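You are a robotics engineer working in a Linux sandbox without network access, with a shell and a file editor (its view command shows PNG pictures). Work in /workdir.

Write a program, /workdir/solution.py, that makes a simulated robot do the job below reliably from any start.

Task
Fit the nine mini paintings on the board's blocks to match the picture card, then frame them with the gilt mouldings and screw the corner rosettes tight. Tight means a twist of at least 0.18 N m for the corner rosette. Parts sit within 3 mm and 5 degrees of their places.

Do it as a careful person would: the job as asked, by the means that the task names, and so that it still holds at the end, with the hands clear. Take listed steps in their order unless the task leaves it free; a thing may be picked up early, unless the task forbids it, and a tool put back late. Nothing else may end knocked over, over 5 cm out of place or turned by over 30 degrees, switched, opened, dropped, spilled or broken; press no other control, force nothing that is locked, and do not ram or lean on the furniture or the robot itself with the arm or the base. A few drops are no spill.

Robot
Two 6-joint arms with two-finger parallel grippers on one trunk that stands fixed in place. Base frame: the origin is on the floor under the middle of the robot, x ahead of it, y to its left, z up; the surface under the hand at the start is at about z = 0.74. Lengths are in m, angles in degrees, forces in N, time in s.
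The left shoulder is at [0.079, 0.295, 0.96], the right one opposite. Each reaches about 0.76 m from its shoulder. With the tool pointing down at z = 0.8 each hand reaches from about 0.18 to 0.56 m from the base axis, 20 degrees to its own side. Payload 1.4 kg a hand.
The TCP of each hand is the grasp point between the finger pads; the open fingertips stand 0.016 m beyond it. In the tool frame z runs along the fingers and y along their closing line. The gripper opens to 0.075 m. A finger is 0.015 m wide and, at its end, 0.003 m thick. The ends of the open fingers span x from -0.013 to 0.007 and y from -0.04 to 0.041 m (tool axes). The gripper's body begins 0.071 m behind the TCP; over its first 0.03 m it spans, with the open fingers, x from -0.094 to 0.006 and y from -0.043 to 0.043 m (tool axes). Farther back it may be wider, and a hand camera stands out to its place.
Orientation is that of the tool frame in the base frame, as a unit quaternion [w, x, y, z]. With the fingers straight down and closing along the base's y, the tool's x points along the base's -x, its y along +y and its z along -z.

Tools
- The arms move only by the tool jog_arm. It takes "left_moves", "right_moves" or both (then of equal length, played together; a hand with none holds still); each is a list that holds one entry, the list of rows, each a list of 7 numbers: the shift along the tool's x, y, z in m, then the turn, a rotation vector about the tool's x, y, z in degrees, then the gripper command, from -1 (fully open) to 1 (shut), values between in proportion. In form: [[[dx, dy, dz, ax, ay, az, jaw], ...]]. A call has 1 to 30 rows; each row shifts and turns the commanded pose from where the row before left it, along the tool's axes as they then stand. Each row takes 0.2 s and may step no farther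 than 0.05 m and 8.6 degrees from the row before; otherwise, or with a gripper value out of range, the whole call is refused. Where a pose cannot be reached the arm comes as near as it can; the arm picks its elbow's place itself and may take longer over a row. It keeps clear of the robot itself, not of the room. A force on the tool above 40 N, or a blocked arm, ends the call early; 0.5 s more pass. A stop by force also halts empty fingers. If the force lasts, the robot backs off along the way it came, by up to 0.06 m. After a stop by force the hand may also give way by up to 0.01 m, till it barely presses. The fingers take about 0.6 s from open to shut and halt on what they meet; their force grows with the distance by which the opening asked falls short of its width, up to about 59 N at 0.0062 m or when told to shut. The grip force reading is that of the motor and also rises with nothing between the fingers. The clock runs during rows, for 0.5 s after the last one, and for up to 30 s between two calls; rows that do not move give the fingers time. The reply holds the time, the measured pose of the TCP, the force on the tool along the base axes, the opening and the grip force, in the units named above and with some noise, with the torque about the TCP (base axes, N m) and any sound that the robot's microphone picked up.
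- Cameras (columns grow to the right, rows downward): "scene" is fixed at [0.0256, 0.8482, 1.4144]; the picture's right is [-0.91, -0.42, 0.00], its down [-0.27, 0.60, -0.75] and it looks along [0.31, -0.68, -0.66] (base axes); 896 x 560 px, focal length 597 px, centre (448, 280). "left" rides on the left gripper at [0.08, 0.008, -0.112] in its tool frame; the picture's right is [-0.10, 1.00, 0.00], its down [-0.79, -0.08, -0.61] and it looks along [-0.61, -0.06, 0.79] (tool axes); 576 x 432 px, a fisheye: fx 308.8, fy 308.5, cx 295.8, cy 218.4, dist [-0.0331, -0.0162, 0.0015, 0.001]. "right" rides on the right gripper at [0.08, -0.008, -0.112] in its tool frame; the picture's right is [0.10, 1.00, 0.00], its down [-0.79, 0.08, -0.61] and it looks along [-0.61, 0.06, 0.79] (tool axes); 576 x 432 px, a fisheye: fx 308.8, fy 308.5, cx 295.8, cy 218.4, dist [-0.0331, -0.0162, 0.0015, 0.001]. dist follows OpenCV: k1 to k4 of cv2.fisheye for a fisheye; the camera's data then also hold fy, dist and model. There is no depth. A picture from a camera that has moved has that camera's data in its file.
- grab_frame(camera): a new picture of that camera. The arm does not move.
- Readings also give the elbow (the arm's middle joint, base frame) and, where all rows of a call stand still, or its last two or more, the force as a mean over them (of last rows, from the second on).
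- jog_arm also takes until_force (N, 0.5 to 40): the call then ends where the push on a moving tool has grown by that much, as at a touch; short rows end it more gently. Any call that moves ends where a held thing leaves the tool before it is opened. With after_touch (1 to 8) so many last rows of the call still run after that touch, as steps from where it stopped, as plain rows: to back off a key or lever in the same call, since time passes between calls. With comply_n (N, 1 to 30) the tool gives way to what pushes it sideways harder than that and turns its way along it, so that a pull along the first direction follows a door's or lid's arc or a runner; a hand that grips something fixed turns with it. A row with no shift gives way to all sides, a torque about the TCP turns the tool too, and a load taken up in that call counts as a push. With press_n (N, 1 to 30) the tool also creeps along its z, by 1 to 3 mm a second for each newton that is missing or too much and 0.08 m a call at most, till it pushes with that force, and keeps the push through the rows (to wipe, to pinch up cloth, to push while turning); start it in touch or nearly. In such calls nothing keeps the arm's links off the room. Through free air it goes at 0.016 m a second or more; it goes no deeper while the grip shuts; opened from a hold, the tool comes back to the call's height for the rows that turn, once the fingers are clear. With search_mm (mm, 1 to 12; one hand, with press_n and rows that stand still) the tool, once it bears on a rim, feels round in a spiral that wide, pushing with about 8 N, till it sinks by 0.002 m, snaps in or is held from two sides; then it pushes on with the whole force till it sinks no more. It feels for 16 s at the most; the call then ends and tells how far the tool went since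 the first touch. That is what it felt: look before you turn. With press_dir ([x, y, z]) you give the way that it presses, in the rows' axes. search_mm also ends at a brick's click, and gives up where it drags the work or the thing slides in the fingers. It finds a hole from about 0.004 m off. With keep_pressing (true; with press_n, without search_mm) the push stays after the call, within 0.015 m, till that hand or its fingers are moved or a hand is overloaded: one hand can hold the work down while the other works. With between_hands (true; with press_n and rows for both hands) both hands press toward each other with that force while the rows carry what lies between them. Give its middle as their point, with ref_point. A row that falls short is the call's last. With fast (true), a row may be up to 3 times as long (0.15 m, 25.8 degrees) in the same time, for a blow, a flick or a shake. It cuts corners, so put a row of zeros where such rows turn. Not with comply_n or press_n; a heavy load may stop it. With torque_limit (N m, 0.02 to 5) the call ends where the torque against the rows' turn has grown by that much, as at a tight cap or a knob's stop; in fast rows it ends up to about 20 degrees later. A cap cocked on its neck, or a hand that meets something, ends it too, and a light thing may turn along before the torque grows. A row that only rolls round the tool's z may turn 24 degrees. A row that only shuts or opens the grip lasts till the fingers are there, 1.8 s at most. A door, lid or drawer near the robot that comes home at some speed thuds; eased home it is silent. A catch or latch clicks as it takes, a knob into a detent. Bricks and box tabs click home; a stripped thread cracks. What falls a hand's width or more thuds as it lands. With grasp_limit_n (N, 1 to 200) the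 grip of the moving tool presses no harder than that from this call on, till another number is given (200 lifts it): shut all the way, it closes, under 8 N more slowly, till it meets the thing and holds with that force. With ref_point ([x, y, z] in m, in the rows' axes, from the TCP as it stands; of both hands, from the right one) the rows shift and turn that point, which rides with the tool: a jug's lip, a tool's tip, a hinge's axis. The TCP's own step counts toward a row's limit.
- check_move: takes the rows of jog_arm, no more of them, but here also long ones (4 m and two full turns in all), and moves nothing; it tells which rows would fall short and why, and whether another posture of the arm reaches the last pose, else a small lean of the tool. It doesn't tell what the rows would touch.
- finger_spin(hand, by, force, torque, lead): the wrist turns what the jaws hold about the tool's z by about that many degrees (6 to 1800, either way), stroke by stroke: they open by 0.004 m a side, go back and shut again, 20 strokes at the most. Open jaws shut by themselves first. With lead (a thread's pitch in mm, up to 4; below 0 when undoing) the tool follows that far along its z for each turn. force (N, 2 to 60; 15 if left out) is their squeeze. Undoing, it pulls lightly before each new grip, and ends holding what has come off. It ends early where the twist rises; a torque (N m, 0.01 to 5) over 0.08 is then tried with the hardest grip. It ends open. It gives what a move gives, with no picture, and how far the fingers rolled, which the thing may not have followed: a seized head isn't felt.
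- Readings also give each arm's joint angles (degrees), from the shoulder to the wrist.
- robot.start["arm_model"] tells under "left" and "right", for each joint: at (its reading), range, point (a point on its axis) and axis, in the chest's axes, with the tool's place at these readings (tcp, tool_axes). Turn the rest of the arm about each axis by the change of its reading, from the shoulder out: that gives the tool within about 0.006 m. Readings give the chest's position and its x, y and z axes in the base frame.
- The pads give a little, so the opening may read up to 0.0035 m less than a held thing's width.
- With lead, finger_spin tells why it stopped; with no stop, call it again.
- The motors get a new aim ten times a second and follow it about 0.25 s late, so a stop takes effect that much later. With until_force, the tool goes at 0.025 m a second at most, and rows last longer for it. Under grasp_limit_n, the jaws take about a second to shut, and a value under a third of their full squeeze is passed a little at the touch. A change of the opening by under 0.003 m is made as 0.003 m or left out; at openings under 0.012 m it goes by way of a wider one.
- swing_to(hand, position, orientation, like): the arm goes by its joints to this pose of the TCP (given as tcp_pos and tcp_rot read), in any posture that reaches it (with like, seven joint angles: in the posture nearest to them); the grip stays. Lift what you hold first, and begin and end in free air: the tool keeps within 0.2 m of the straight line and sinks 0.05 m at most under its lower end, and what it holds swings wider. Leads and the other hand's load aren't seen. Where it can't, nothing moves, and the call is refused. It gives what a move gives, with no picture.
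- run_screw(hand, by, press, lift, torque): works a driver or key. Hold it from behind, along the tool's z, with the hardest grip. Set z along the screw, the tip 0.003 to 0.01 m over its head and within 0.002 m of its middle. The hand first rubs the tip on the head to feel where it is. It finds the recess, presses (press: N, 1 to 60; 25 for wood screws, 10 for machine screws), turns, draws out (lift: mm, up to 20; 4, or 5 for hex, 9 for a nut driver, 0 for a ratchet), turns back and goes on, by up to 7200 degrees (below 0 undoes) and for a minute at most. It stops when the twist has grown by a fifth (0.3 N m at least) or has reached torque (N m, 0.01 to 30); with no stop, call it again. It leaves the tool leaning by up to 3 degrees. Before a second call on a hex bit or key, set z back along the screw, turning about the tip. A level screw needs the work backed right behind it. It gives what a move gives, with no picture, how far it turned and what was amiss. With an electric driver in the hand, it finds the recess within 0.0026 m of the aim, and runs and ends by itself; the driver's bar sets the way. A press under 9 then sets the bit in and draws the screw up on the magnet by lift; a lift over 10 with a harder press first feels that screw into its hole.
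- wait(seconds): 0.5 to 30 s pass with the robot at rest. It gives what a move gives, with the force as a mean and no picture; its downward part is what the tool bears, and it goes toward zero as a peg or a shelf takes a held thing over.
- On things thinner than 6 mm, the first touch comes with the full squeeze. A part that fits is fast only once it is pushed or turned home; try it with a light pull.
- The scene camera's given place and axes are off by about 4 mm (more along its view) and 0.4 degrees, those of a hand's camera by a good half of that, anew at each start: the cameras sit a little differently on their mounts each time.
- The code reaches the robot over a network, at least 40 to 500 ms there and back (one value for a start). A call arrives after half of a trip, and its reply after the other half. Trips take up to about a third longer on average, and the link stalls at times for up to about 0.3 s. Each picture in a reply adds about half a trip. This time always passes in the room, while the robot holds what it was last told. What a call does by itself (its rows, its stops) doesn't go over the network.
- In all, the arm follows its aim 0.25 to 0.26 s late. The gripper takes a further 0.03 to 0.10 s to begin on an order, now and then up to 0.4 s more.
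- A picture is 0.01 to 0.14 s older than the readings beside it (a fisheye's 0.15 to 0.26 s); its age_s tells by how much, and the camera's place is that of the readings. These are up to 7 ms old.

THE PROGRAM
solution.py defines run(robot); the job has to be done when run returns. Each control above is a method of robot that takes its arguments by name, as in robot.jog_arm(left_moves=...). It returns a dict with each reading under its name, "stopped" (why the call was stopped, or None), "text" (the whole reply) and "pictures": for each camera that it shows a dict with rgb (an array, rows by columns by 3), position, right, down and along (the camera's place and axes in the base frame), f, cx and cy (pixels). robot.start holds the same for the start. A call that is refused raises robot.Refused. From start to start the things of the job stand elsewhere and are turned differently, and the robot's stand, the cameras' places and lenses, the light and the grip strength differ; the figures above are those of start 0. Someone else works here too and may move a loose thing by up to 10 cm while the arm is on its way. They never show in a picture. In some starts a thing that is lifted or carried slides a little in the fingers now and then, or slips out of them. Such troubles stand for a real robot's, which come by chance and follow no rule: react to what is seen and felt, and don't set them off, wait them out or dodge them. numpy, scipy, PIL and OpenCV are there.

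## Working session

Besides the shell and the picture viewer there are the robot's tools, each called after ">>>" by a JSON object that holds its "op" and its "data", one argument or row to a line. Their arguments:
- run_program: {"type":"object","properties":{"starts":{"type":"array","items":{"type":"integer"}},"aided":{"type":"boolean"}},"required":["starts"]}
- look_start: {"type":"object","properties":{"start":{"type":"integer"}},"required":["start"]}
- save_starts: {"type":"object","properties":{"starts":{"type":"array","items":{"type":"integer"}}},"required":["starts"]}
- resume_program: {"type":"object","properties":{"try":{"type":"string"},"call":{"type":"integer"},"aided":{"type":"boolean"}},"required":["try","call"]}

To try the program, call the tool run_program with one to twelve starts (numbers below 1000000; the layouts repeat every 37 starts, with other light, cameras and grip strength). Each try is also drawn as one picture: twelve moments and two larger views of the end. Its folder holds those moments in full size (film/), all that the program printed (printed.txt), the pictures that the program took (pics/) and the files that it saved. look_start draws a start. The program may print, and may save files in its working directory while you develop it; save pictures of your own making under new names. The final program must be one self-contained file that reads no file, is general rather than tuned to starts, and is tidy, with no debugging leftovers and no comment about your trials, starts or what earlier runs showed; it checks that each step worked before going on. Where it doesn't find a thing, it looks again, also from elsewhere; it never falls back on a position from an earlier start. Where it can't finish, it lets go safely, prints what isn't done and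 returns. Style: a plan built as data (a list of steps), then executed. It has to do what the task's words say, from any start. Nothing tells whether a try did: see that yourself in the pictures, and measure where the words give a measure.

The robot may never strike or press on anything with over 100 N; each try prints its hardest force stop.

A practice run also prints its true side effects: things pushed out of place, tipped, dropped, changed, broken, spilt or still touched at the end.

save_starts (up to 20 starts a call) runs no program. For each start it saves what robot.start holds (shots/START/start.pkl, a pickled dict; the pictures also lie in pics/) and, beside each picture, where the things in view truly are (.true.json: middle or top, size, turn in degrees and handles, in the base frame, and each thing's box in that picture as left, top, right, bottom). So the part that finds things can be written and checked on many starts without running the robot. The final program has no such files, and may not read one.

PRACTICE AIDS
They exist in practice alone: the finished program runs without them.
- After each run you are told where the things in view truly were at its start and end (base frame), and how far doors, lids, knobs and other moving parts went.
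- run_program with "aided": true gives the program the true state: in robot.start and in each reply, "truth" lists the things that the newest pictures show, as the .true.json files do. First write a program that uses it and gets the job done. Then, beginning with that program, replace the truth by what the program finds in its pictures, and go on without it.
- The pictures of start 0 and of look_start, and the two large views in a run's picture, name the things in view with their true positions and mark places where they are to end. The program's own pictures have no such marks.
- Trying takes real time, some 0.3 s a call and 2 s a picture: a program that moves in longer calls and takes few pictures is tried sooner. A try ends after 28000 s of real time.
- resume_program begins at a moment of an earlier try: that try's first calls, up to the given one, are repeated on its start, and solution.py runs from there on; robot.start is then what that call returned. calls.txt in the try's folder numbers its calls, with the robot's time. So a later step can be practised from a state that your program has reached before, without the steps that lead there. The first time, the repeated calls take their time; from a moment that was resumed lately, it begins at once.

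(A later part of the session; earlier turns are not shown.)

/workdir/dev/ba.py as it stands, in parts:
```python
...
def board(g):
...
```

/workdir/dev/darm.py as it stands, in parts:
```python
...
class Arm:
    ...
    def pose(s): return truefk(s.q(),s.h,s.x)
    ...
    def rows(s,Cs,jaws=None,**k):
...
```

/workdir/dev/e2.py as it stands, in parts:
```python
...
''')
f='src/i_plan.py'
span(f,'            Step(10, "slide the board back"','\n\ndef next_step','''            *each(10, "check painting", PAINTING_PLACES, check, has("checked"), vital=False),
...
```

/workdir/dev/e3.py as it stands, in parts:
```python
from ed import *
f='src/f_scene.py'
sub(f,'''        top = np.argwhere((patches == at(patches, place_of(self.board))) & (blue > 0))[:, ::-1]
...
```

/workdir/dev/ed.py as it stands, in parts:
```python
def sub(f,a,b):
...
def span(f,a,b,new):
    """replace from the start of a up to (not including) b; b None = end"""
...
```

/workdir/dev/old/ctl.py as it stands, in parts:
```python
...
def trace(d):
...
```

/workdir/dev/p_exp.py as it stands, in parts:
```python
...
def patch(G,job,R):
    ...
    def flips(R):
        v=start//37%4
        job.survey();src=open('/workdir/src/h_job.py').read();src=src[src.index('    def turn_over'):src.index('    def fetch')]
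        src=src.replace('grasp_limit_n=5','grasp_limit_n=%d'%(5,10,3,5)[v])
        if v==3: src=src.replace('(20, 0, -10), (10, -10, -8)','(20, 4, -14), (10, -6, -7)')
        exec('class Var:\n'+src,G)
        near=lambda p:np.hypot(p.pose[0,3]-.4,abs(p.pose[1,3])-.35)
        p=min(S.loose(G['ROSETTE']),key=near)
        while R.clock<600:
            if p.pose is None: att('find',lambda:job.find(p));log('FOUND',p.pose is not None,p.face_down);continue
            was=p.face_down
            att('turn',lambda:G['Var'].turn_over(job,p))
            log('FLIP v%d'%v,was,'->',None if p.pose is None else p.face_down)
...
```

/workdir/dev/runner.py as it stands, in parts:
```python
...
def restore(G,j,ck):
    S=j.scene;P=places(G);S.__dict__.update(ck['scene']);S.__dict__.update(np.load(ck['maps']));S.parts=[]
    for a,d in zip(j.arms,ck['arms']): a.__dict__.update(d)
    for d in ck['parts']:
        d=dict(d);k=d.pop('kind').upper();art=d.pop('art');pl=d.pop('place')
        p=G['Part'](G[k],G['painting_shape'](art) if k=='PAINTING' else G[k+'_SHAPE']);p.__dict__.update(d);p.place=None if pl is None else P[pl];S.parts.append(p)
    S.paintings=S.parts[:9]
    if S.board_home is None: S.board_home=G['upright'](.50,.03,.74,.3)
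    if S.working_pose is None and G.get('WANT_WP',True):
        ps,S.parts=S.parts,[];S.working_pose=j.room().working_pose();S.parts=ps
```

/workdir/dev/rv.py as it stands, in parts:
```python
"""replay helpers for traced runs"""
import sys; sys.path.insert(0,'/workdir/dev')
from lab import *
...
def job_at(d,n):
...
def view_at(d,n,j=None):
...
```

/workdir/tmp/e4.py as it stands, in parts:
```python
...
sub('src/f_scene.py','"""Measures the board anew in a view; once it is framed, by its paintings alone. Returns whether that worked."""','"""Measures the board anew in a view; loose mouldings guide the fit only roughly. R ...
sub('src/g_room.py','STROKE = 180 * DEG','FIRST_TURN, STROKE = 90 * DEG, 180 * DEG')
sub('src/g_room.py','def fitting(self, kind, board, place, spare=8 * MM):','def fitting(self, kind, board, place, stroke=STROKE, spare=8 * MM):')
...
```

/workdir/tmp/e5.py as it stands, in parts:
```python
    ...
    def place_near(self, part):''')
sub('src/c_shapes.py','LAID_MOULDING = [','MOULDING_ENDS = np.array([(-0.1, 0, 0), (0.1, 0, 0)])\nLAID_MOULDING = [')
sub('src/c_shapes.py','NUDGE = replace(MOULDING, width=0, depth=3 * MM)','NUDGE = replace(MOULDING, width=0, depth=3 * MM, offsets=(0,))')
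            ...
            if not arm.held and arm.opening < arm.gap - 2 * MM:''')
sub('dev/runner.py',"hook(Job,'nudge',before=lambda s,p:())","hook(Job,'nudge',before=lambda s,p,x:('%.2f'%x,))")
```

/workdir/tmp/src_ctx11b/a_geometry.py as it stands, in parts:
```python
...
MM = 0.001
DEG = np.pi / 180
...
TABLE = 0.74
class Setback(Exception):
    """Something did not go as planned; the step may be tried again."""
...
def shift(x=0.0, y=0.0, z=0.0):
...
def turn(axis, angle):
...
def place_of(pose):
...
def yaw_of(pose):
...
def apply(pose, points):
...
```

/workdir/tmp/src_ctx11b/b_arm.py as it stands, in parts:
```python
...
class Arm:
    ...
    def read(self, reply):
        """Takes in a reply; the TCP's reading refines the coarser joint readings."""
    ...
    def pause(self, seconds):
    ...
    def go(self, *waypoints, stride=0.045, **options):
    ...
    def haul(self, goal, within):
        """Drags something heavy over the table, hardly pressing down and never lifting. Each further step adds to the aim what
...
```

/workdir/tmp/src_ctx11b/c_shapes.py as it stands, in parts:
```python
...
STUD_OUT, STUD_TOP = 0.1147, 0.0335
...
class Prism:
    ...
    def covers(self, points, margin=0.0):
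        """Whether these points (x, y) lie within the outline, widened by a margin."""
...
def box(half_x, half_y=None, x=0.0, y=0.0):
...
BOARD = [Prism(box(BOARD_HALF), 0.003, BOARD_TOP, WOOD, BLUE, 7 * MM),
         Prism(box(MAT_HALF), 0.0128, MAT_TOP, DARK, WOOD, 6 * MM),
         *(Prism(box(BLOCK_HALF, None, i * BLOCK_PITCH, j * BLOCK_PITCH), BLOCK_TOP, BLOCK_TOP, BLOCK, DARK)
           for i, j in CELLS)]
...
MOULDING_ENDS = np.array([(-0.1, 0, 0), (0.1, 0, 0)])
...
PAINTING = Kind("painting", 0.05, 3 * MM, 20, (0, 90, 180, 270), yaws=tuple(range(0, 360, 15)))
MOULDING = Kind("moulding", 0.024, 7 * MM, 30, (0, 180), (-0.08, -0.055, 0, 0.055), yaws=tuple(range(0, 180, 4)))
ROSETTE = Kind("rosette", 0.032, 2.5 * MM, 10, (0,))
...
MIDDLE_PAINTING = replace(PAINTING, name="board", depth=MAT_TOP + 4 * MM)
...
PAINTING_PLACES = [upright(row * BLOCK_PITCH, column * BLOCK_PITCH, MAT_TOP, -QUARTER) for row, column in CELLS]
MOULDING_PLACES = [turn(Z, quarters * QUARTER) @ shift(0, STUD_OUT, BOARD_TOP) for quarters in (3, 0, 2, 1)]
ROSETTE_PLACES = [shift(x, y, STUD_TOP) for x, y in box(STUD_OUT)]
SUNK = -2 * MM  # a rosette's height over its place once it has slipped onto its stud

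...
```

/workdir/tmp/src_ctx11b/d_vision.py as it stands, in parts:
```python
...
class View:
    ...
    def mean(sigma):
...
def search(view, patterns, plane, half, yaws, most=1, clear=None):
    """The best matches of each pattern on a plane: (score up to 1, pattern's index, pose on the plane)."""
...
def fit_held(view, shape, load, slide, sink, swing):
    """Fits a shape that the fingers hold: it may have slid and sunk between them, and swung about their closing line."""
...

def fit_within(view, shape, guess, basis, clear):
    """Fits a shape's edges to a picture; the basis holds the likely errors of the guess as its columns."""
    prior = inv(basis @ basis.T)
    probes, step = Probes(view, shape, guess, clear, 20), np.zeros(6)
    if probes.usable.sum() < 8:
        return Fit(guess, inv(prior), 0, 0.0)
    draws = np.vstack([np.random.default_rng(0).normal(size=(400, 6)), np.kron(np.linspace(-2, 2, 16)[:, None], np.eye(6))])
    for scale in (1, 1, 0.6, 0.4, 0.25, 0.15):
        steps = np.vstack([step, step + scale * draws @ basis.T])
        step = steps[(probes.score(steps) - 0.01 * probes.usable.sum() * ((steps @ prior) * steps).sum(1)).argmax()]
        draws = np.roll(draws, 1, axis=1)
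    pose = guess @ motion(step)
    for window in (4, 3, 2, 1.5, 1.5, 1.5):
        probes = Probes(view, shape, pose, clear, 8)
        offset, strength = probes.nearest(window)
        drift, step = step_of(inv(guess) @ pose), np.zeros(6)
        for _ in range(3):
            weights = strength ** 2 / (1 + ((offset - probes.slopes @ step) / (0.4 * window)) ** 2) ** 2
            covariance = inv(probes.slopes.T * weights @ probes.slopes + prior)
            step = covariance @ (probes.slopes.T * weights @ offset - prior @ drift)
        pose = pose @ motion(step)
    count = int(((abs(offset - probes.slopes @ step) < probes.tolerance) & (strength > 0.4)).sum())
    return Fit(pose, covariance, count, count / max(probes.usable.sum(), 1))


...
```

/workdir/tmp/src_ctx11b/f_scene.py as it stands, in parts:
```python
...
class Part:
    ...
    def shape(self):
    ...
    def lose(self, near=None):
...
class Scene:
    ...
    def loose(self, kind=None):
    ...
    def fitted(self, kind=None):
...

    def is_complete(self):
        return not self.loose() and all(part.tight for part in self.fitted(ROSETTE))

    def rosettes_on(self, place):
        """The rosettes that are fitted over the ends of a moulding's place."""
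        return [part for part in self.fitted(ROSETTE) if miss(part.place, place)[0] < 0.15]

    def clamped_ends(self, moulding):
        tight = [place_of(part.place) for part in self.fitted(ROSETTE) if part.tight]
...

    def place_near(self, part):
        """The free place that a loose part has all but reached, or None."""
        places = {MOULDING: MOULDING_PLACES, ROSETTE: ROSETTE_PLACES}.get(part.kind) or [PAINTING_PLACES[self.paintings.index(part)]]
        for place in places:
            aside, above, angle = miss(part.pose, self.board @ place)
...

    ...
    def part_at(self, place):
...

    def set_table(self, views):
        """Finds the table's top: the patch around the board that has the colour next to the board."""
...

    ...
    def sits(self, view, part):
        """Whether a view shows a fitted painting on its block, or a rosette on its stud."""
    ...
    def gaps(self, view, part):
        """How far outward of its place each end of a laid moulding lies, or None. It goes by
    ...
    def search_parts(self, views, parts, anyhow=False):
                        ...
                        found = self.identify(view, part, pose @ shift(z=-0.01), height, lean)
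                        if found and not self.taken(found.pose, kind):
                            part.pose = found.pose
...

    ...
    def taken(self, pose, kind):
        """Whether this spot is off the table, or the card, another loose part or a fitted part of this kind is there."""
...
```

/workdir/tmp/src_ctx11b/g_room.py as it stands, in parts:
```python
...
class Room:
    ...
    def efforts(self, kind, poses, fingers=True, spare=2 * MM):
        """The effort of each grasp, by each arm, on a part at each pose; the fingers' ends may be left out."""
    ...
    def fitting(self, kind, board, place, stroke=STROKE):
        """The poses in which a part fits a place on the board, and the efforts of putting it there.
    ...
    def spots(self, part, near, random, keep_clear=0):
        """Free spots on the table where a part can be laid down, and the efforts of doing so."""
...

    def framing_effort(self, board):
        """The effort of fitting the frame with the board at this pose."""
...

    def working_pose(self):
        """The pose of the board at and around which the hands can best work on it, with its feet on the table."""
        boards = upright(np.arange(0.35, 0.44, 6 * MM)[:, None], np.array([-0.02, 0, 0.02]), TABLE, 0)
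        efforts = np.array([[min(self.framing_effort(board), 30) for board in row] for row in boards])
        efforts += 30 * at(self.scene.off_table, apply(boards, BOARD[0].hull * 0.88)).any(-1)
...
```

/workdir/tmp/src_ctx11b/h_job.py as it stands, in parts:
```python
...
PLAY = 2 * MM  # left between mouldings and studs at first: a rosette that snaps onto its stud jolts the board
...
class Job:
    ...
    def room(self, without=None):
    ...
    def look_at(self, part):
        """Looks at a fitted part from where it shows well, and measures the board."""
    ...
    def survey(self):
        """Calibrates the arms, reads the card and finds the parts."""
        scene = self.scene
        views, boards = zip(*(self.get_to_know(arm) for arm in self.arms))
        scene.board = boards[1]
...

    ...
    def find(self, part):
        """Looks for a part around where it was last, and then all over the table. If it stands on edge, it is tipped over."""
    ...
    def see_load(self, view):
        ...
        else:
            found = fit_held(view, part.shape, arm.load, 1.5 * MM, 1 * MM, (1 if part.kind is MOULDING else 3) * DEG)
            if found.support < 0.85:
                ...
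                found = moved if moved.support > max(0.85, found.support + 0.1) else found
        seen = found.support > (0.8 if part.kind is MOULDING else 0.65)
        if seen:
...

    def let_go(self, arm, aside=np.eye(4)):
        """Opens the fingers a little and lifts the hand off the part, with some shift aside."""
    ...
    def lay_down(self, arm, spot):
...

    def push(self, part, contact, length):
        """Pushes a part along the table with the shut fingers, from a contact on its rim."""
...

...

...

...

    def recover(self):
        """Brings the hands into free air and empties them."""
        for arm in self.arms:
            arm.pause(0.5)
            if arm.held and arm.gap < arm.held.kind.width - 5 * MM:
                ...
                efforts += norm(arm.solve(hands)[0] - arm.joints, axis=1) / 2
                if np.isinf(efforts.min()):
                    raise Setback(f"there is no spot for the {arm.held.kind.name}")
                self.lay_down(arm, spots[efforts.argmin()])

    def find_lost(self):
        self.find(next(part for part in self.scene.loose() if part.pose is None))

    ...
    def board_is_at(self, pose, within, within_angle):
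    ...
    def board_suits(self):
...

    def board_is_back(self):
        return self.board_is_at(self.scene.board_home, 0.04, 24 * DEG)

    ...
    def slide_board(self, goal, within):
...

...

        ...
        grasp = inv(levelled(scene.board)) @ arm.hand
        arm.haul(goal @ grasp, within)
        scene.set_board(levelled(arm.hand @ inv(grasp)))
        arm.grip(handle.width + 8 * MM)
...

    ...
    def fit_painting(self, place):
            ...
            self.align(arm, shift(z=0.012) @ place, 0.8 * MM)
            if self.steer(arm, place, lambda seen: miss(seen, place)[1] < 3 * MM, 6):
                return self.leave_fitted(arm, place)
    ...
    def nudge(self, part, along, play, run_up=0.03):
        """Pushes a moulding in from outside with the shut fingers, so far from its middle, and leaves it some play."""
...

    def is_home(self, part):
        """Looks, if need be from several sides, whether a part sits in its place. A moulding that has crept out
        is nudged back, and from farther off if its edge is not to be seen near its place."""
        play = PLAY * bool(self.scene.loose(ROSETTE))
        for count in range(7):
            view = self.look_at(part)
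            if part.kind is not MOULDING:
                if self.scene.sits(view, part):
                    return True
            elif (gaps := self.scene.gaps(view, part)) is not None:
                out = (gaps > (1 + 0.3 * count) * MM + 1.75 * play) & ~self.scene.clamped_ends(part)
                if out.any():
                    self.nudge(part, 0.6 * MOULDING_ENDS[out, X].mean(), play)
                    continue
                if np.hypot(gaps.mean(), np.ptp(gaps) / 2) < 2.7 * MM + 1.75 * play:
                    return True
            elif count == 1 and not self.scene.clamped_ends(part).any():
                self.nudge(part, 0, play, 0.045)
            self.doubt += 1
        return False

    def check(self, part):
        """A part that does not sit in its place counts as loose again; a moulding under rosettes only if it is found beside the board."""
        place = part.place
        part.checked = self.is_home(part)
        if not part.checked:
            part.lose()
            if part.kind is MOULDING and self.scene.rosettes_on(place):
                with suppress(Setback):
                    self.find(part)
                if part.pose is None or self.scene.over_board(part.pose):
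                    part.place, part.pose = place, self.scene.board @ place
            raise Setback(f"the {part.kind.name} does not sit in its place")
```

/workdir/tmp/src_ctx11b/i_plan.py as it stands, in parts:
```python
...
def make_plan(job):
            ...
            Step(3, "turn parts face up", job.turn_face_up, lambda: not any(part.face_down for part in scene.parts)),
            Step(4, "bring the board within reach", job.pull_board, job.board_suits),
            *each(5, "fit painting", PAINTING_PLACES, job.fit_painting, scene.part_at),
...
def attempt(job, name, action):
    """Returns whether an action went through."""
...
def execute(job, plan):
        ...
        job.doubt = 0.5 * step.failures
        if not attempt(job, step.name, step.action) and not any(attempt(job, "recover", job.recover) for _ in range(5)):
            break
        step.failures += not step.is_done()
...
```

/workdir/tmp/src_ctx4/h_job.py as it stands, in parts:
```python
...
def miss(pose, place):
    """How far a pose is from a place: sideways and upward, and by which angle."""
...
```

```bash
cd /workdir; cp -r src tmp/src_ctx12a; cat > tmp/e1.py <<'E'
import sys; sys.path.insert(0,'/workdir/dev')
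from ed import *
# in-hand tracking
sub('src/d_vision.py','''def fit_within(view, shape, guess, basis, clear):''','''def track_held(view, shape, load, swing):
    """Follows a held shape from its last pose. It takes clear edges to show that it has moved far, or risen in the fingers."""
    def worth(found):
        return found.support - 0.05 * max(0, (inv(load) - inv(found.pose) @ view.hand)[2, 3] / MM)
    found = fit_held(view, shape, load, 1.5 * MM, 1 * MM, swing)
    if found.support < 0.95:
        found = max(found, fit_held(view, shape, load, 1.5 * MM, 1e-5, swing), key=worth)
    if found.support < 0.85:
        moved = fit_held(view, shape, load, 6 * MM, 3.5 * MM, 12 * DEG)
        moved = fit_held(view, shape, inv(view.hand) @ moved.pose, 1.5 * MM, 1 * MM, 3 * DEG)
        found = moved if worth(moved) > max(0.85, found.support + 0.1) else found
    return found


def fit_within(view, shape, guess, basis, clear):''')
span('src/h_job.py','''            found = fit_held(view, part.shape, arm.load, 1.5 * MM, 1 * MM, (1 if''','''        seen = found.support''','''            found = track_held(view, part.shape, arm.load, (1 if part.kind is MOULDING else 3) * DEG)
''')
sub('src/h_job.py','miss(seen, place)[1] < 3 * MM, 6)','miss(seen, place)[1] < 4 * MM, 6)')
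# flat parts cannot overlap the board
sub('src/f_scene.py','''                        if found and not self.taken(found.pose, kind):''','''                        if found and not self.taken(found.pose, kind) and (anyhow or not self.overlaps_board(part, found.pose)):''')
sub('src/f_scene.py','''    def set_table(self, views):''','''    def overlaps_board(self, part, pose):
        return BOARD[0].covers(apply(inv(self.board) @ pose, part.shape[0].hull)[:, :2], -6 * MM).any()

    def set_table(self, views):''')
# clamped mouldings
span('src/f_scene.py','''    def clamped_ends(self, moulding):''','''    def place_near''','''    def is_clamped(self, moulding):
        return any(rosette.tight for rosette in self.rosettes_on(moulding.place))

''')
span('src/f_scene.py','''    def is_complete(self):''','''    def rosettes_on''','')
span('src/h_job.py','''    def is_home(self, part):''',None,'''    def is_home(self, part):
        """Looks, if need be from several sides, whether a part sits in its place. Unless a rosette clamps it, a moulding
        that has crept out is nudged back, and from farther off if its edge is not to be seen near its place."""
        play, free = PLAY * bool(self.scene.loose(ROSETTE)), not self.scene.is_clamped(part)
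        for count in range(7):
            view = self.look_at(part)
            if part.kind is not MOULDING:
                if self.scene.sits(view, part):
                    return True
            elif (gaps := self.scene.gaps(view, part)) is not None:
                out = gaps > (1 + 0.3 * count) * MM + 1.75 * play
                if free and out.any():
                    self.nudge(part, 0.6 * MOULDING_ENDS[out, X].mean(), play)
                    continue
                if np.hypot(gaps.mean(), free * np.ptp(gaps) / 2) < 2.7 * MM + 1.75 * play:
                    return True
            elif free and count == 1:
                self.nudge(part, 0, play, 0.045)
            self.doubt += 1
        return False

    def check(self, part):
        """A part that does not sit in its place counts as loose again; a moulding under rosettes only if it has fallen off the board."""
        scene, place = self.scene, part.place
        part.checked = self.is_home(part)
        if part.checked:
            return
        if part.kind is not MOULDING or not scene.rosettes_on(place):
            part.lose()
        elif not scene.is_clamped(part) and scene.gaps(self.look_at(part), part) is None:
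            part.lose()
            with suppress(Setback):
                self.find(part)
            if part.pose is None or scene.overlaps_board(part, part.pose):
                part.place, part.pose = place, scene.board @ place
        raise Setback(f"the {part.kind.name} does not sit in its place")
''')
# reach for what is left
span('src/g_room.py','''    def framing_effort(self, board):''','''    def working_pose''','''    def work_effort(self, board, kinds):
        """The effort of fitting what is still to do of some kinds, with the board at this pose."""
        return sum(self.fitting(kind, board, place)[1].min() for kind in kinds for place in PLACES[kind]
                   if not (part := self.scene.part_at(place)) or kind is ROSETTE and not part.tight)

''')
sub('src/g_room.py','min(self.framing_effort(board), 30)','min(self.work_effort(board, (MOULDING, ROSETTE)), 30)')
sub('src/c_shapes.py','''ROSETTE_PLACES = [shift(x, y, STUD_TOP) for x, y in box(STUD_OUT)]
''','''# Clockwise: a rosette that is being tightened drags out the moulding on its other side, which the one before then holds.
ROSETTE_PLACES = [shift(x, -y, STUD_TOP) for x, y in np.roll(box(STUD_OUT), 1, 0)]
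PLACES = {PAINTING: PAINTING_PLACES, MOULDING: MOULDING_PLACES, ROSETTE: ROSETTE_PLACES}
''')
sub('src/f_scene.py','''        places = {MOULDING: MOULDING_PLACES, ROSETTE: ROSETTE_PLACES}.get(part.kind) or [PAINTING_PLACES[self.paintings.index(part)]]
        for place in places:''','''        for place in [PAINTING_PLACES[self.paintings.index(part)]] if part.kind is PAINTING else PLACES[part.kind]:''')
span('src/h_job.py','''        scene = self.scene
        if scene.fitted():''','''    def board_is_back''','''        if self.scene.fitted():
            return np.isfinite(self.room().work_effort(self.scene.board, PLACES))
        return self.board_is_at(self.scene.working_pose, 8 * MM, 3 * DEG)

''')
sub('src/h_job.py','''        arm.haul(goal @ grasp, within)
''','''        slack = np.clip(yaw_of(inv(scene.board) @ goal), -2 * DEG, 2 * DEG) * (handle is MIDDLE_PAINTING)
        arm.haul(goal @ turn(Z, slack) @ grasp, within)
''')
sub('src/i_plan.py','''job.pull_board, job.board_suits),''','''job.pull_board, job.board_suits, vital=False),''')
# letting go in the last resort
span('src/h_job.py','''    def recover(self):''','''        for arm in self.arms:
            arm.pause(0.5)''','''    def recover(self, anywhere):
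        """Brings the hands into free air and empties them: onto a free spot, or onto whatever is below."""
''')
span('src/h_job.py','''                if np.isinf(efforts.min()):
                    raise Setback(f"there is no spot''','''    def find_lost''','''                if np.isfinite(efforts.min()) and not anywhere:
                    self.lay_down(arm, spots[efforts.argmin()])
                else:
                    self.set_down(arm)

''')
sub('src/h_job.py','''    def push(self, part, contact, length):''','''    def set_down(self, arm):
        """Lowers the held part straight down till it rests on something, and lets go."""
        part, lowest = arm.held, apply(arm.hand @ arm.load, arm.held.shape[0].hull)[:, Z].min()
        with suppress(Setback):
            arm.go(shift(z=TABLE - lowest) @ arm.hand, stride=5 * MM, rest=2, free=False)
        self.let_go(arm)
        part.lose()

    def push(self, part, contact, length):''')
sub('src/i_plan.py','''        if not attempt(job, step.name, step.action) and not any(attempt(job, "recover", job.recover) for _ in range(5)):
            break''','''        recoveries = (attempt(job, "recover", partial(job.recover, anywhere=count > 2)) for count in range(6))
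        if not (attempt(job, step.name, step.action) or any(recoveries)):
            break''')
E
python tmp/e1.py; cd dev; python -c "
from rv import *
print([place_of(p).round(3) for p in ROSETTE_PLACES])
j=job_at('048_start54',1382);print(j.board_suits());r=j.room()
import time;t=time.time();j.board_suits();print(time.time()-t)
print([r.fitting(ROSETTE,j.scene.board,p)[1].min() for p in ROSETTE_PLACES],[r.fitting(MOULDING,j.scene.board,p)[1].min() for p in MOULDING_PLACES],[round(r.fitting(PAINTING,j.scene.board,p)[1].min(),1) for p in PAINTING_PLACES])
j=job_at('048_start54',200);t=time.time();print(j.board_suits(),time.time()-t)
"
```

```text
[array([0.1, 0.1, 0. ]), array([ 0.1, -0.1,  0. ]), array([-0.1, -0.1,  0. ]), array([-0.1,  0.1,  0. ])]
True
0.009732246398925781
[np.float64(1.2499999999845877), np.float64(0.0), np.float64(inf), np.float64(0.0)] [np.float64(0.0), np.float64(0.0), np.float64(0.0), np.float64(0.0)] [np.float64(0.0), np.float64(0.0), np.float64(0.0), np.float64(0.0), np.float64(0.0), np.float64(0.0), np.float64(0.0), np.float64(0.0), np.float64(0.0)]
True 0.04214024543762207
```

```bash
cd /workdir; python - <<'E'
import sys; sys.path.insert(0,'/workdir/dev')
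from ed import *
sub('src/c_shapes.py','[shift(x, -y, STUD_TOP) for x, y in np.roll(box(STUD_OUT), 1, 0)]','[shift(x, y, STUD_TOP) for y, x in box(STUD_OUT)]')
sub('dev/runner.py',"p.place=None if pl is None else P[pl];S.parts.append(p)","p.place=None if pl is None else P[pl];S.parts.append(p)\n        if k=='ROSETTE' and pl is not None: p.place=min(G['ROSETTE_PLACES'],key=lambda x:np.linalg.norm((S.board@x-p.pose)[:2,3]))")
E
cat > dev/t_load2.py <<'E'
import re,glob,sys
from rv import *
def old(view,part,load):
    found = fit_held(view, part.shape, load, 1.5 * MM, 1 * MM, (1 if part.kind is MOULDING else 3) * DEG)
    if found.support < 0.85:
        moved = fit_held(view, part.shape, load, 6 * MM, 3.5 * MM, 12 * DEG)
        moved = fit_held(view, part.shape, inv(view.hand) @ moved.pose, 1.5 * MM, 1 * MM, 3 * DEG)
        found = moved if moved.support > max(0.85, found.support + 0.1) else found
    return (inv(view.hand)@found.pose if found.support>(.8 if part.kind is MOULDING else .65) else load),found.support
def new(view,part,load):
    found=track_held(view,part.shape,load,(1 if part.kind is MOULDING else 3) * DEG)
    return (inv(view.hand)@found.pose if found.support>(.8 if part.kind is MOULDING else .65) else load),found.support
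K=sys.argv[1];N=0
for run in sys.argv[2:]:
    L=open(f'/workdir/runs/{run}/trace.txt').read().splitlines();seqs=[];kind=None
    for l in L:
        m=re.search(r'take \w+ (\w+)',l)
        if m: kind=m.group(1);seqs.append([]);continue
        m=re.search(r'^\s*(\d+).*?(see_work|see_load) ',l)
        if m and kind==K and (K!='rosette' or m.group(2)=='see_load'): seqs[-1].append(int(m.group(1)))
    for s in seqs:
        if len(s)<1: continue
        N+=1;j=job_at(run,s[0]);A=B=None;rows=[]
        for n in s:
            try: j,v=view_at(run,n,j)
            except Exception: continue
            p=v.arm.held
            if p is None: continue
            if A is None: A=B=v.arm.load
            A,sa=old(v,p,A);B,sb=new(v,p,B);rows.append((n,*place_of(inv(A))[[0,2]]/MM,sa,*place_of(inv(B))[[0,2]]/MM,sb))
        r=np.array(rows)
        if len(r) and (abs(r[:,2]-r[:,5]).max()>1.2 or abs(r[:,1]-r[:,4]).max()>2):
            print(run,s[0]);print('  old',' '.join('%.0f,%.1f,%.2f'%tuple(x[1:4]) for x in r[:14]));print('  new',' '.join('%.0f,%.1f,%.2f'%tuple(x[4:]) for x in r[:14]))
print(N)
E
cd dev; R="048_start55 048_start35 048_start36 048_start33 048_start64 045_start21 045_start28 048_start54 048_start34"; python t_load2.py moulding $R 2>&1 | cut -c1-230;  python t_load2.py rosette $R 2>&1 | cut -c1-230
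```

```text
048_start35 687
  old -0,7.6,0.45 -0,3.8,0.91
  new -0,7.6,0.44 -0,7.6,0.64
048_start33 623
  old 55,6.0,0.89 55,5.4,0.91
  new 54,6.8,0.89 53,6.6,0.89
048_start33 718
  old 56,8.4,0.95 56,8.4,0.78 56,8.4,0.65 56,8.4,0.69 54,7.9,0.84 54,7.8,0.84 54,7.7,0.82 54,4.9,0.89 54,4.9,0.48 54,4.9,0.54
  new 56,8.4,0.95 56,8.4,0.78 56,8.4,0.65 56,8.4,0.69 54,7.9,0.84 54,7.8,0.84 54,7.7,0.82 54,7.7,0.75 54,7.7,0.45 54,7.7,0.54
048_start54 84
  old 51,6.2,0.90 50,5.7,0.91
  new 51,7.0,0.90 50,7.1,0.90
048_start54 488
  old 48,7.5,0.92 48,7.5,0.46 48,7.5,0.38 48,7.5,0.30 48,7.5,0.29 48,7.5,0.29 48,7.5,0.27 48,7.5,0.28 48,7.5,0.28 48,7.5,0.27 48,7.5,0.28
  new 51,9.0,0.79 51,9.0,0.43 51,9.0,0.39 51,9.0,0.29 51,9.0,0.27 51,9.0,0.26 51,9.0,0.26 51,9.0,0.28 51,9.0,0.28 51,9.0,0.29 51,9.0,0.28
52
54
```

```bash
cd /workdir; python - <<'E'
import sys; sys.path.insert(0,'/workdir/dev')
from ed import *
span('src/d_vision.py','def track_held(','def fit_within','''def track_held(view, kind, shape, load):
    """Follows a held part from its last pose. It takes clear edges to show that it has moved far, or that a painting
    has risen in the fingers: any line behind a painting may pass for its far edge."""
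    def worth(found):
        return found.support - 0.05 * (kind is PAINTING) * max(0, (inv(load) - inv(found.pose) @ view.hand)[2, 3] / MM)
    swing = (1 if kind is MOULDING else 3) * DEG
    found = fit_held(view, shape, load, 1.5 * MM, 1 * MM, swing)
    if found.support < 0.95 and kind is PAINTING:
        found = max(found, fit_held(view, shape, load, 1.5 * MM, 1e-5, swing), key=worth)
    if found.support < 0.85:
        moved = fit_held(view, shape, load, 6 * MM, 3.5 * MM, 12 * DEG)
        moved = fit_held(view, shape, inv(view.hand) @ moved.pose, 1.5 * MM, 1 * MM, 3 * DEG)
        found = moved if worth(moved) > max(0.85, found.support + 0.1) else found
    return found


''')
sub('src/h_job.py','track_held(view, part.shape, arm.load, (1 if part.kind is MOULDING else 3) * DEG)','track_held(view, part.kind, part.shape, arm.load)')
E
cat dev/build.py; python dev/build.py dev
```

```text
"""build.py [dev [resume_ck] [patch_module]]"""
import sys;sys.path.insert(0,'/workdir/dev')
from lab import source
s=source();a=sys.argv[1:]
if a:
    ck=a[1] if len(a)>1 and a[1]!='-' else None;pm=a[2] if len(a)>2 else None
    s+=f"\n\nimport sys;sys.path.insert(0,'/workdir/dev')\nimport runner\nplain_run=run\n"+(f"from {pm} import patch\n" if pm else "patch=None\n")+f"run=runner.wrap_run(globals(),{ck!r},patch)\n"
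open('/workdir/solution.py','w').write(s);compile(s,'s','exec');print(len(s.splitlines()),'lines')
2112 lines
```

>>> {"op": "run_program", "data": {
  "starts": [43,34,3701,3702,3709,3712,3720,3732],
  "aided": true
}}

```text
start 43: the program ran to its end; ended at 2789 s after 1655 calls; force stops 0; side effects: none; picture: runs/049_start43/film.png
truly, at the start (base frame, m): mounting board middle [0.428, 0.094, 0.757], turned -17.0 degrees; mini painting middle [0.423, 0.527, 0.746], turned -89.0 degrees; mini painting middle [0.215, 0.188, 0.746], turned 92.0 degrees; mini painting middle [0.628, 0.414, 0.746], turned 73.0 degrees; mini painting middle [0.49, 0.431, 0.746], turned 122.0 degrees; mini painting middle [0.315, 0.507, 0.746], turned -173.0 degrees; mini painting middle [0.268, 0.302, 0.746], turned 151.0 degrees; mini painting middle [0.367, 0.378, 0.746], turned -3.0 degrees; mini painting middle [0.537, 0.326, 0.746], turned -141.0 degrees; mini painting middle [0.362, 0.306, 0.746], turned 5.0 degrees; gilt moulding middle [0.352, -0.1, 0.747], turned -1.0 degrees; gilt moulding middle [0.401, -0.152, 0.747], turned -178.0 degrees; gilt moulding middle [0.38, -0.202, 0.747], turned -180.0 degrees; gilt moulding middle [0.408, -0.251, 0.747], turned -4.0 degrees; corner rosette middle [0.27, -0.319, 0.746], turned -41.0 degrees; corner rosette middle [0.57, -0.305, 0.746], turned 79.0 degrees
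truly, at the end (base frame, m): mounting board middle [0.393, 0.027, 0.757], turned -4.0 degrees; mini painting middle [0.464, 0.089, 0.762], turned -94.0 degrees; mini painting middle [0.459, 0.023, 0.762], turned -94.0 degrees; mini painting middle [0.455, -0.043, 0.762], turned -94.0 degrees; mini painting middle [0.398, 0.093, 0.762], turned -94.0 degrees; mini painting middle [0.394, 0.027, 0.762], turned -94.0 degrees; mini painting middle [0.39, -0.038, 0.762], turned -94.0 degrees; mini painting middle [0.332, 0.098, 0.762], turned -94.0 degrees; mini painting middle [0.328, 0.032, 0.762], turned -94.0 degrees; mini painting middle [0.324, -0.034, 0.762], turned -94.0 degrees; gilt moulding middle [0.279, 0.035, 0.759], turned -94.0 degrees; gilt moulding middle [0.508, 0.02, 0.759], turned 86.0 degrees; gilt moulding middle [0.402, 0.142, 0.759], turned 176.0 degrees; gilt moulding middle [0.386, -0.087, 0.759], turned -4.0 degrees; corner rosette middle [0.516, 0.134, 0.778], turned 144.0 degrees; corner rosette middle [0.271, -0.08, 0.772], turned -7.0 degrees
fit painting 1: stopped in row 4 (left hand): the held thing left the tool; the commanded pose is now the measured one
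fit painting 4: stopped in row 12 (left hand): the held thing left the tool; the commanded pose is now the measured one
lay moulding 1: the moulding is not where it was
tighten rosette 1: the board is not where it was
tighten rosette 1: the board is not where it was
tighten rosette 1: the board is not where it was
tighten rosette 1: the board is not where it was
tighten rosette 1: the board is not where it was
tighten rosette 1: the board is not where it was
tighten rosette 1: the board is not where it was
tighten rosette 1: the board is not where it was
Not done: tighten rosette 1; check painting 1; check painting 2; check painting 3; check painting 4; check painting 5; check painting 6; check painting 7; check painting 8; check painting 9; slide the board back

start 34: the program ran to its end; ended at 2381 s after 1476 calls; force stops 0; side effects: none; picture: runs/049_start34/film.png
truly, at the start (base frame, m): mounting board middle [0.35, -0.031, 0.757], turned -90.0 degrees; mini painting middle [0.533, 0.079, 0.746], turned -16.0 degrees; mini painting middle [0.331, 0.181, 0.746], turned -1.0 degrees; mini painting middle [0.473, 0.235, 0.746], turned 83.0 degrees; mini painting middle [0.578, 0.322, 0.746], turned 88.0 degrees; mini painting middle [0.267, 0.448, 0.746], turned 125.0 degrees; mini painting middle [0.425, 0.331, 0.746], turned -65.0 degrees; mini painting middle [0.293, 0.351, 0.746], turned 15.0 degrees; mini painting middle [0.554, 0.176, 0.746], turned -17.0 degrees; mini painting middle [0.225, 0.267, 0.746], turned 180.0 degrees; gilt moulding middle [0.364, -0.193, 0.747], turned 2.0 degrees; gilt moulding middle [0.344, -0.241, 0.747], turned -179.0 degrees; gilt moulding middle [0.388, -0.291, 0.747], turned 176.0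 degrees; gilt moulding middle [0.372, -0.449, 0.747], turned -65.0 degrees; corner rosette middle [0.247, -0.427, 0.746], turned -92.0 degrees; corner rosette middle [0.615, -0.44, 0.746], turned -2.0 degrees
truly, at the end (base frame, m): mounting board middle [0.381, -0.02, 0.757], turned -92.0 degrees; mini painting middle [0.45, 0.042, 0.762], turned -93.0 degrees; mini painting middle [0.447, -0.023, 0.762], turned -93.0 degrees; mini painting middle [0.444, -0.089, 0.762], turned -93.0 degrees; mini painting middle [0.384, 0.045, 0.762], turned -93.0 degrees; mini painting middle [0.38, -0.021, 0.762], turned -92.0 degrees; mini painting middle [0.378, -0.086, 0.762], turned -93.0 degrees; mini painting middle [0.318, 0.049, 0.762], turned -93.0 degrees; mini painting middle [0.315, -0.017, 0.762], turned -93.0 degrees; mini painting middle [0.312, -0.083, 0.762], turned -93.0 degrees; gilt moulding middle [0.375, -0.135, 0.759], turned -2.0 degrees; gilt moulding middle [0.266, -0.015, 0.759], turned -93.0 degrees; gilt moulding middle [0.385, 0.094, 0.759], turned 177.0 degrees; gilt moulding middle [0.495, -0.026, 0.759], turned 88.0 degrees; corner rosette middle [0.491, -0.14, 0.772], turned -71.0 degrees; corner rosette middle [0.261, -0.13, 0.772], turned 22.0 degrees
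Done.

start 3701: the program ran to its end; ended at 2586 s after 1589 calls; force stops 0; side effects: none; picture: runs/049_start3701/film.png
truly, at the start (base frame, m): mounting board middle [0.345, 0.066, 0.757], turned -89.0 degrees; mini painting middle [0.526, 0.31, 0.746], turned -119.0 degrees; mini painting middle [0.25, 0.308, 0.746], turned 29.0 degrees; mini painting middle [0.553, 0.169, 0.746], turned -113.0 degrees; mini painting middle [0.604, 0.531, 0.746], turned -139.0 degrees; mini painting middle [0.25, 0.518, 0.746], turned -93.0 degrees; mini painting middle [0.568, 0.419, 0.746], turned -44.0 degrees; mini painting middle [0.372, 0.267, 0.746], turned 171.0 degrees; mini painting middle [0.541, 0.067, 0.746], turned -176.0 degrees; mini painting middle [0.339, 0.363, 0.746], turned 34.0 degrees; gilt moulding middle [0.38, -0.09, 0.747], turned 0.0 degrees; gilt moulding middle [0.42, -0.146, 0.747], turned 176.0 degrees; gilt moulding middle [0.331, -0.231, 0.747], turned -14.0 degrees; gilt moulding middle [0.361, -0.444, 0.747], turned 169.0 degrees; corner rosette middle [0.244, -0.364, 0.746], turned 175.0 degrees; corner rosette middle [0.216, -0.134, 0.746], turned -70.0 degrees
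truly, at the end (base frame, m): mounting board middle [0.367, 0.041, 0.757], turned -93.0 degrees; mini painting middle [0.437, 0.104, 0.762], turned -93.0 degrees; mini painting middle [0.433, 0.038, 0.762], turned -93.0 degrees; mini painting middle [0.43, -0.028, 0.762], turned -93.0 degrees; mini painting middle [0.37, 0.107, 0.762], turned -93.0 degrees; mini painting middle [0.367, 0.042, 0.762], turned -93.0 degrees; mini painting middle [0.364, -0.025, 0.762], turned -93.0 degrees; mini painting middle [0.304, 0.11, 0.762], turned -93.0 degrees; mini painting middle [0.302, 0.044, 0.762], turned -93.0 degrees; mini painting middle [0.299, -0.022, 0.762], turned -93.0 degrees; gilt moulding middle [0.362, -0.074, 0.759], turned -3.0 degrees; gilt moulding middle [0.482, 0.036, 0.759], turned 87.0 degrees; gilt moulding middle [0.253, 0.046, 0.759], turned -93.0 degrees; gilt moulding middle [0.373, 0.155, 0.759], turned 177.0 degrees; corner rosette middle [0.487, 0.151, 0.772], turned 74.0 degrees; corner rosette middle [0.257, 0.161, 0.772], turned -76.0 degrees
bring the board within reach: the painting is not where it was
Done.

start 3702: the program ran to its end; ended at 2317 s after 1427 calls; force stops 0; side effects: none; picture: runs/049_start3702/film.png
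truly, at the start (base frame, m): mounting board middle [0.373, 0.0, 0.757], turned -92.0 degrees; mini painting middle [0.368, 0.487, 0.746], turned 86.0 degrees; mini painting middle [0.568, 0.012, 0.746], turned -81.0 degrees; mini painting middle [0.549, 0.354, 0.746], turned 73.0 degrees; mini painting middle [0.478, 0.434, 0.746], turned 64.0 degrees; mini painting middle [0.234, 0.267, 0.746], turned -46.0 degrees; mini painting middle [0.52, 0.213, 0.746], turned -102.0 degrees; mini painting middle [0.26, 0.448, 0.746], turned 92.0 degrees; mini painting middle [0.353, 0.207, 0.746], turned -161.0 degrees; mini painting middle [0.357, 0.359, 0.746], turned 95.0 degrees; gilt moulding middle [0.388, -0.462, 0.747], turned 160.0 degrees; gilt moulding middle [0.393, -0.194, 0.747], turned -3.0 degrees; gilt moulding middle [0.339, -0.274, 0.747], turned -168.0 degrees; gilt moulding middle [0.608, -0.337, 0.747], turned 99.0 degrees; corner rosette middle [0.304, -0.36, 0.746], turned 53.0 degrees; corner rosette middle [0.52, -0.297, 0.746], turned -156.0 degrees
truly, at the end (base frame, m): mounting board middle [0.387, -0.001, 0.757], turned -94.0 degrees; mini painting middle [0.458, 0.061, 0.762], turned -94.0 degrees; mini painting middle [0.453, -0.005, 0.762], turned -94.0 degrees; mini painting middle [0.449, -0.071, 0.762], turned -94.0 degrees; mini painting middle [0.392, 0.065, 0.762], turned -94.0 degrees; mini painting middle [0.388, 0.0, 0.762], turned -94.0 degrees; mini painting middle [0.383, -0.067, 0.762], turned -94.0 degrees; mini painting middle [0.326, 0.069, 0.762], turned -94.0 degrees; mini painting middle [0.322, 0.004, 0.762], turned -94.0 degrees; mini painting middle [0.317, -0.062, 0.762], turned -94.0 degrees; gilt moulding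 middle [0.395, 0.114, 0.759], turned 176.0 degrees; gilt moulding middle [0.502, -0.009, 0.759], turned 86.0 degrees; gilt moulding middle [0.379, -0.116, 0.759], turned -4.0 degrees; gilt moulding middle [0.273, 0.007, 0.759], turned -94.0 degrees; corner rosette middle [0.265, -0.107, 0.772], turned 60.0 degrees; corner rosette middle [0.494, -0.123, 0.772], turned -136.0 degrees
fit painting 2: stopped in row 6 (left hand): the held thing left the tool; the commanded pose is now the measured one
Done.

start 3709: the program ran to its end; ended at 3031 s after 1682 calls; force stops 0; side effects: none; picture: runs/049_start3709/film.png
truly, at the start (base frame, m): mounting board middle [0.449, -0.011, 0.757], turned -91.0 degrees; mini painting middle [0.576, 0.299, 0.746], turned -34.0 degrees; mini painting middle [0.382, 0.293, 0.746], turned 3.0 degrees; mini painting middle [0.438, 0.479, 0.746], turned -87.0 degrees; mini painting middle [0.661, 0.288, 0.746], turned 3.0 degrees; mini painting middle [0.481, 0.346, 0.746], turned -46.0 degrees; mini painting middle [0.647, 0.014, 0.746], turned 53.0 degrees; mini painting middle [0.65, 0.412, 0.746], turned 102.0 degrees; mini painting middle [0.527, 0.186, 0.746], turned 73.0 degrees; mini painting middle [0.614, 0.179, 0.746], turned -19.0 degrees; gilt moulding middle [0.503, -0.201, 0.747], turned 0.0 degrees; gilt moulding middle [0.468, -0.254, 0.747], turned 178.0 degrees; gilt moulding middle [0.515, -0.308, 0.747], turned 177.0 degrees; gilt moulding middle [0.469, -0.362, 0.747], turned 1.0 degrees; corner rosette middle [0.365, -0.459, 0.746], turned -125.0 degrees; corner rosette middle [0.469, -0.43, 0.746], turned 6.0 degrees
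truly, at the end (base frame, m): mounting board middle [0.446, -0.01, 0.757], turned -92.0 degrees; mini painting middle [0.514, 0.054, 0.762], turned -91.0 degrees; mini painting middle [0.512, -0.012, 0.762], turned -92.0 degrees; mini painting middle [0.51, -0.078, 0.762], turned -92.0 degrees; mini painting middle [0.448, 0.056, 0.762], turned -91.0 degrees; mini painting middle [0.447, -0.01, 0.762], turned -92.0 degrees; mini painting middle [0.444, -0.076, 0.762], turned -92.0 degrees; mini painting middle [0.382, 0.058, 0.762], turned -92.0 degrees; mini painting middle [0.38, -0.008, 0.762], turned -91.0 degrees; mini painting middle [0.378, -0.074, 0.762], turned -92.0 degrees; gilt moulding middle [0.442, -0.125, 0.759], turned -2.0 degrees; gilt moulding middle [0.332, -0.006, 0.759], turned -92.0 degrees; gilt moulding middle [0.45, 0.105, 0.759], turned 178.0 degrees; gilt moulding middle [0.561, -0.014, 0.759], turned 88.0 degrees; corner rosette middle [0.558, -0.128, 0.772], turned -19.0 degrees; corner rosette middle [0.564, 0.102, 0.772], turned -24.0 degrees
fit painting 7: the spot on the table is not free
fit painting 8: stopped in row 15 (left hand): the held thing left the tool; the commanded pose is now the measured one
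clear the board: the fingers met something
clear the board: the fingers met something
clear the board: the fingers met something
Done.

start 3712: the program ran to its end; ended at 2782 s after 1752 calls; force stops 0; side effects: none; picture: runs/049_start3712/film.png
truly, at the start (base frame, m): mounting board middle [0.451, -0.028, 0.757], turned -92.0 degrees; mini painting middle [0.546, 0.158, 0.746], turned 93.0 degrees; mini painting middle [0.665, 0.203, 0.746], turned -158.0 degrees; mini painting middle [0.656, 0.048, 0.746], turned 124.0 degrees; mini painting middle [0.609, 0.29, 0.746], turned -121.0 degrees; mini painting middle [0.369, 0.402, 0.746], turned 50.0 degrees; mini painting middle [0.44, 0.169, 0.746], turned 1.0 degrees; mini painting middle [0.33, 0.218, 0.746], turned -43.0 degrees; mini painting middle [0.457, 0.405, 0.746], turned -89.0 degrees; mini painting middle [0.472, 0.293, 0.746], turned 12.0 degrees; gilt moulding middle [0.467, -0.264, 0.747], turned -7.0 degrees; gilt moulding middle [0.662, -0.258, 0.747], turned 90.0 degrees; gilt moulding middle [0.475, -0.35, 0.747], turned 173.0 degrees; gilt moulding middle [0.675, -0.529, 0.747], turned 86.0 degrees; corner rosette middle [0.375, -0.425, 0.746], turned -20.0 degrees; corner rosette middle [0.31, -0.342, 0.746], turned -157.0 degrees
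truly, at the end (base frame, m): mounting board middle [0.431, -0.013, 0.757], turned -91.0 degrees; mini painting middle [0.498, 0.052, 0.762], turned -90.0 degrees; mini painting middle [0.497, -0.014, 0.762], turned -91.0 degrees; mini painting middle [0.496, -0.08, 0.762], turned -90.0 degrees; mini painting middle [0.433, 0.053, 0.762], turned -91.0 degrees; mini painting middle [0.432, -0.013, 0.762], turned -91.0 degrees; mini painting middle [0.43, -0.079, 0.762], turned -91.0 degrees; mini painting middle [0.367, 0.054, 0.762], turned -91.0 degrees; mini painting middle [0.366, -0.012, 0.762], turned -91.0 degrees; mini painting middle [0.364, -0.078, 0.762], turned -91.0 degrees; gilt moulding middle [0.547, -0.015, 0.759], turned 89.0 degrees; gilt moulding middle [0.317, -0.01, 0.759], turned -91.0 degrees; gilt moulding middle [0.434, 0.102, 0.759], turned 179.0 degrees; gilt moulding middle [0.428, -0.127, 0.759], turned -1.0 degrees; corner rosette middle [0.319, 0.104, 0.772], turned 19.0 degrees; corner rosette middle [0.314, -0.126, 0.772], turned -153.0 degrees
tighten rosette 1: the fingers did not close on the rosette
tighten rosette 3: the fingers did not close on the rosette
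Done.

start 3720: the program ran to its end; ended at 2520 s after 1474 calls; force stops 0; side effects: none; picture: runs/049_start3720/film.png
truly, at the start (base frame, m): mounting board middle [0.295, 0.096, 0.757], turned 82.0 degrees; mini painting middle [0.288, 0.306, 0.746], turned -116.0 degrees; mini painting middle [0.593, 0.401, 0.746], turned 19.0 degrees; mini painting middle [0.494, 0.25, 0.746], turned -57.0 degrees; mini painting middle [0.225, 0.589, 0.746], turned -123.0 degrees; mini painting middle [0.401, 0.592, 0.746], turned 46.0 degrees; mini painting middle [0.371, 0.331, 0.746], turned 30.0 degrees; mini painting middle [0.497, 0.355, 0.746], turned 57.0 degrees; mini painting middle [0.487, 0.01, 0.746], turned 6.0 degrees; mini painting middle [0.307, 0.51, 0.746], turned 1.0 degrees; gilt moulding middle [0.376, -0.099, 0.747], turned 0.0 degrees; gilt moulding middle [0.319, -0.15, 0.747], turned 179.0 degrees; gilt moulding middle [0.354, -0.218, 0.747], turned 180.0 degrees; gilt moulding middle [0.313, -0.269, 0.747], turned -3.0 degrees; corner rosette middle [0.609, -0.191, 0.746], turned 109.0 degrees; corner rosette middle [0.326, -0.348, 0.746], turned 67.0 degrees
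truly, at the end (base frame, m): mounting board middle [0.301, 0.079, 0.757], turned 88.0 degrees; mini painting middle [0.369, 0.143, 0.762], turned -92.0 degrees; mini painting middle [0.367, 0.077, 0.762], turned -92.0 degrees; mini painting middle [0.365, 0.011, 0.762], turned -91.0 degrees; mini painting middle [0.303, 0.145, 0.762], turned -92.0 degrees; mini painting middle [0.301, 0.08, 0.762], turned -92.0 degrees; mini painting middle [0.299, 0.013, 0.762], turned -92.0 degrees; mini painting middle [0.237, 0.147, 0.762], turned -92.0 degrees; mini painting middle [0.235, 0.081, 0.762], turned -92.0 degrees; mini painting middle [0.233, 0.015, 0.762], turned -92.0 degrees; gilt moulding middle [0.416, 0.077, 0.759], turned 89.0 degrees; gilt moulding middle [0.186, 0.083, 0.759], turned -92.0 degrees; gilt moulding middle [0.304, 0.195, 0.759], turned 178.0 degrees; gilt moulding middle [0.297, -0.035, 0.759], turned -2.0 degrees; corner rosette middle [0.189, 0.198, 0.772], turned 142.0 degrees; corner rosette middle [0.419, 0.191, 0.772], turned 19.0 degrees
Done.

start 3732: the program ran to its end; ended at 2795 s after 1792 calls; force stops 0; side effects: none; picture: runs/049_start3732/film.png
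truly, at the start (base frame, m): mounting board middle [0.549, -0.022, 0.757], turned -92.0 degrees; mini painting middle [0.577, 0.174, 0.746], turned 24.0 degrees; mini painting middle [0.341, 0.223, 0.746], turned -145.0 degrees; mini painting middle [0.434, 0.172, 0.746], turned 178.0 degrees; mini painting middle [0.555, 0.269, 0.746], turned -84.0 degrees; mini painting middle [0.388, 0.395, 0.746], turned -122.0 degrees; mini painting middle [0.66, 0.153, 0.746], turned 86.0 degrees; mini painting middle [0.595, 0.482, 0.746], turned 3.0 degrees; mini painting middle [0.495, 0.37, 0.746], turned 146.0 degrees; mini painting middle [0.728, 0.287, 0.746], turned -81.0 degrees; gilt moulding middle [0.476, -0.196, 0.747], turned -1.0 degrees; gilt moulding middle [0.426, -0.255, 0.747], turned 177.0 degrees; gilt moulding middle [0.478, -0.308, 0.747], turned -180.0 degrees; gilt moulding middle [0.46, -0.384, 0.747], turned -1.0 degrees; corner rosette middle [0.439, -0.508, 0.746], turned -69.0 degrees; corner rosette middle [0.339, -0.464, 0.746], turned 161.0 degrees
truly, at the end (base frame, m): mounting board middle [0.537, -0.024, 0.757], turned -91.0 degrees; mini painting middle [0.604, 0.042, 0.762], turned -91.0 degrees; mini painting middle [0.603, -0.025, 0.762], turned -91.0 degrees; mini painting middle [0.602, -0.09, 0.762], turned -91.0 degrees; mini painting middle [0.538, 0.042, 0.762], turned -91.0 degrees; mini painting middle [0.537, -0.023, 0.762], turned -91.0 degrees; mini painting middle [0.536, -0.089, 0.762], turned -91.0 degrees; mini painting middle [0.472, 0.044, 0.762], turned -91.0 degrees; mini painting middle [0.471, -0.022, 0.762], turned -91.0 degrees; mini painting middle [0.47, -0.088, 0.762], turned -91.0 degrees; gilt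 moulding middle [0.535, -0.138, 0.759], turned -1.0 degrees; gilt moulding middle [0.422, -0.021, 0.759], turned -91.0 degrees; gilt moulding middle [0.539, 0.091, 0.759], turned 179.0 degrees; gilt moulding middle [0.652, -0.025, 0.759], turned 89.0 degrees; corner rosette middle [0.65, -0.14, 0.772], turned -20.0 degrees; corner rosette middle [0.42, -0.137, 0.772], turned 175.0 degrees
fit painting 4: the fingers met something
start rosette 1: stopped in row 6 (right hand): the held thing left the tool; the commanded pose is now the measured one
Done.
```

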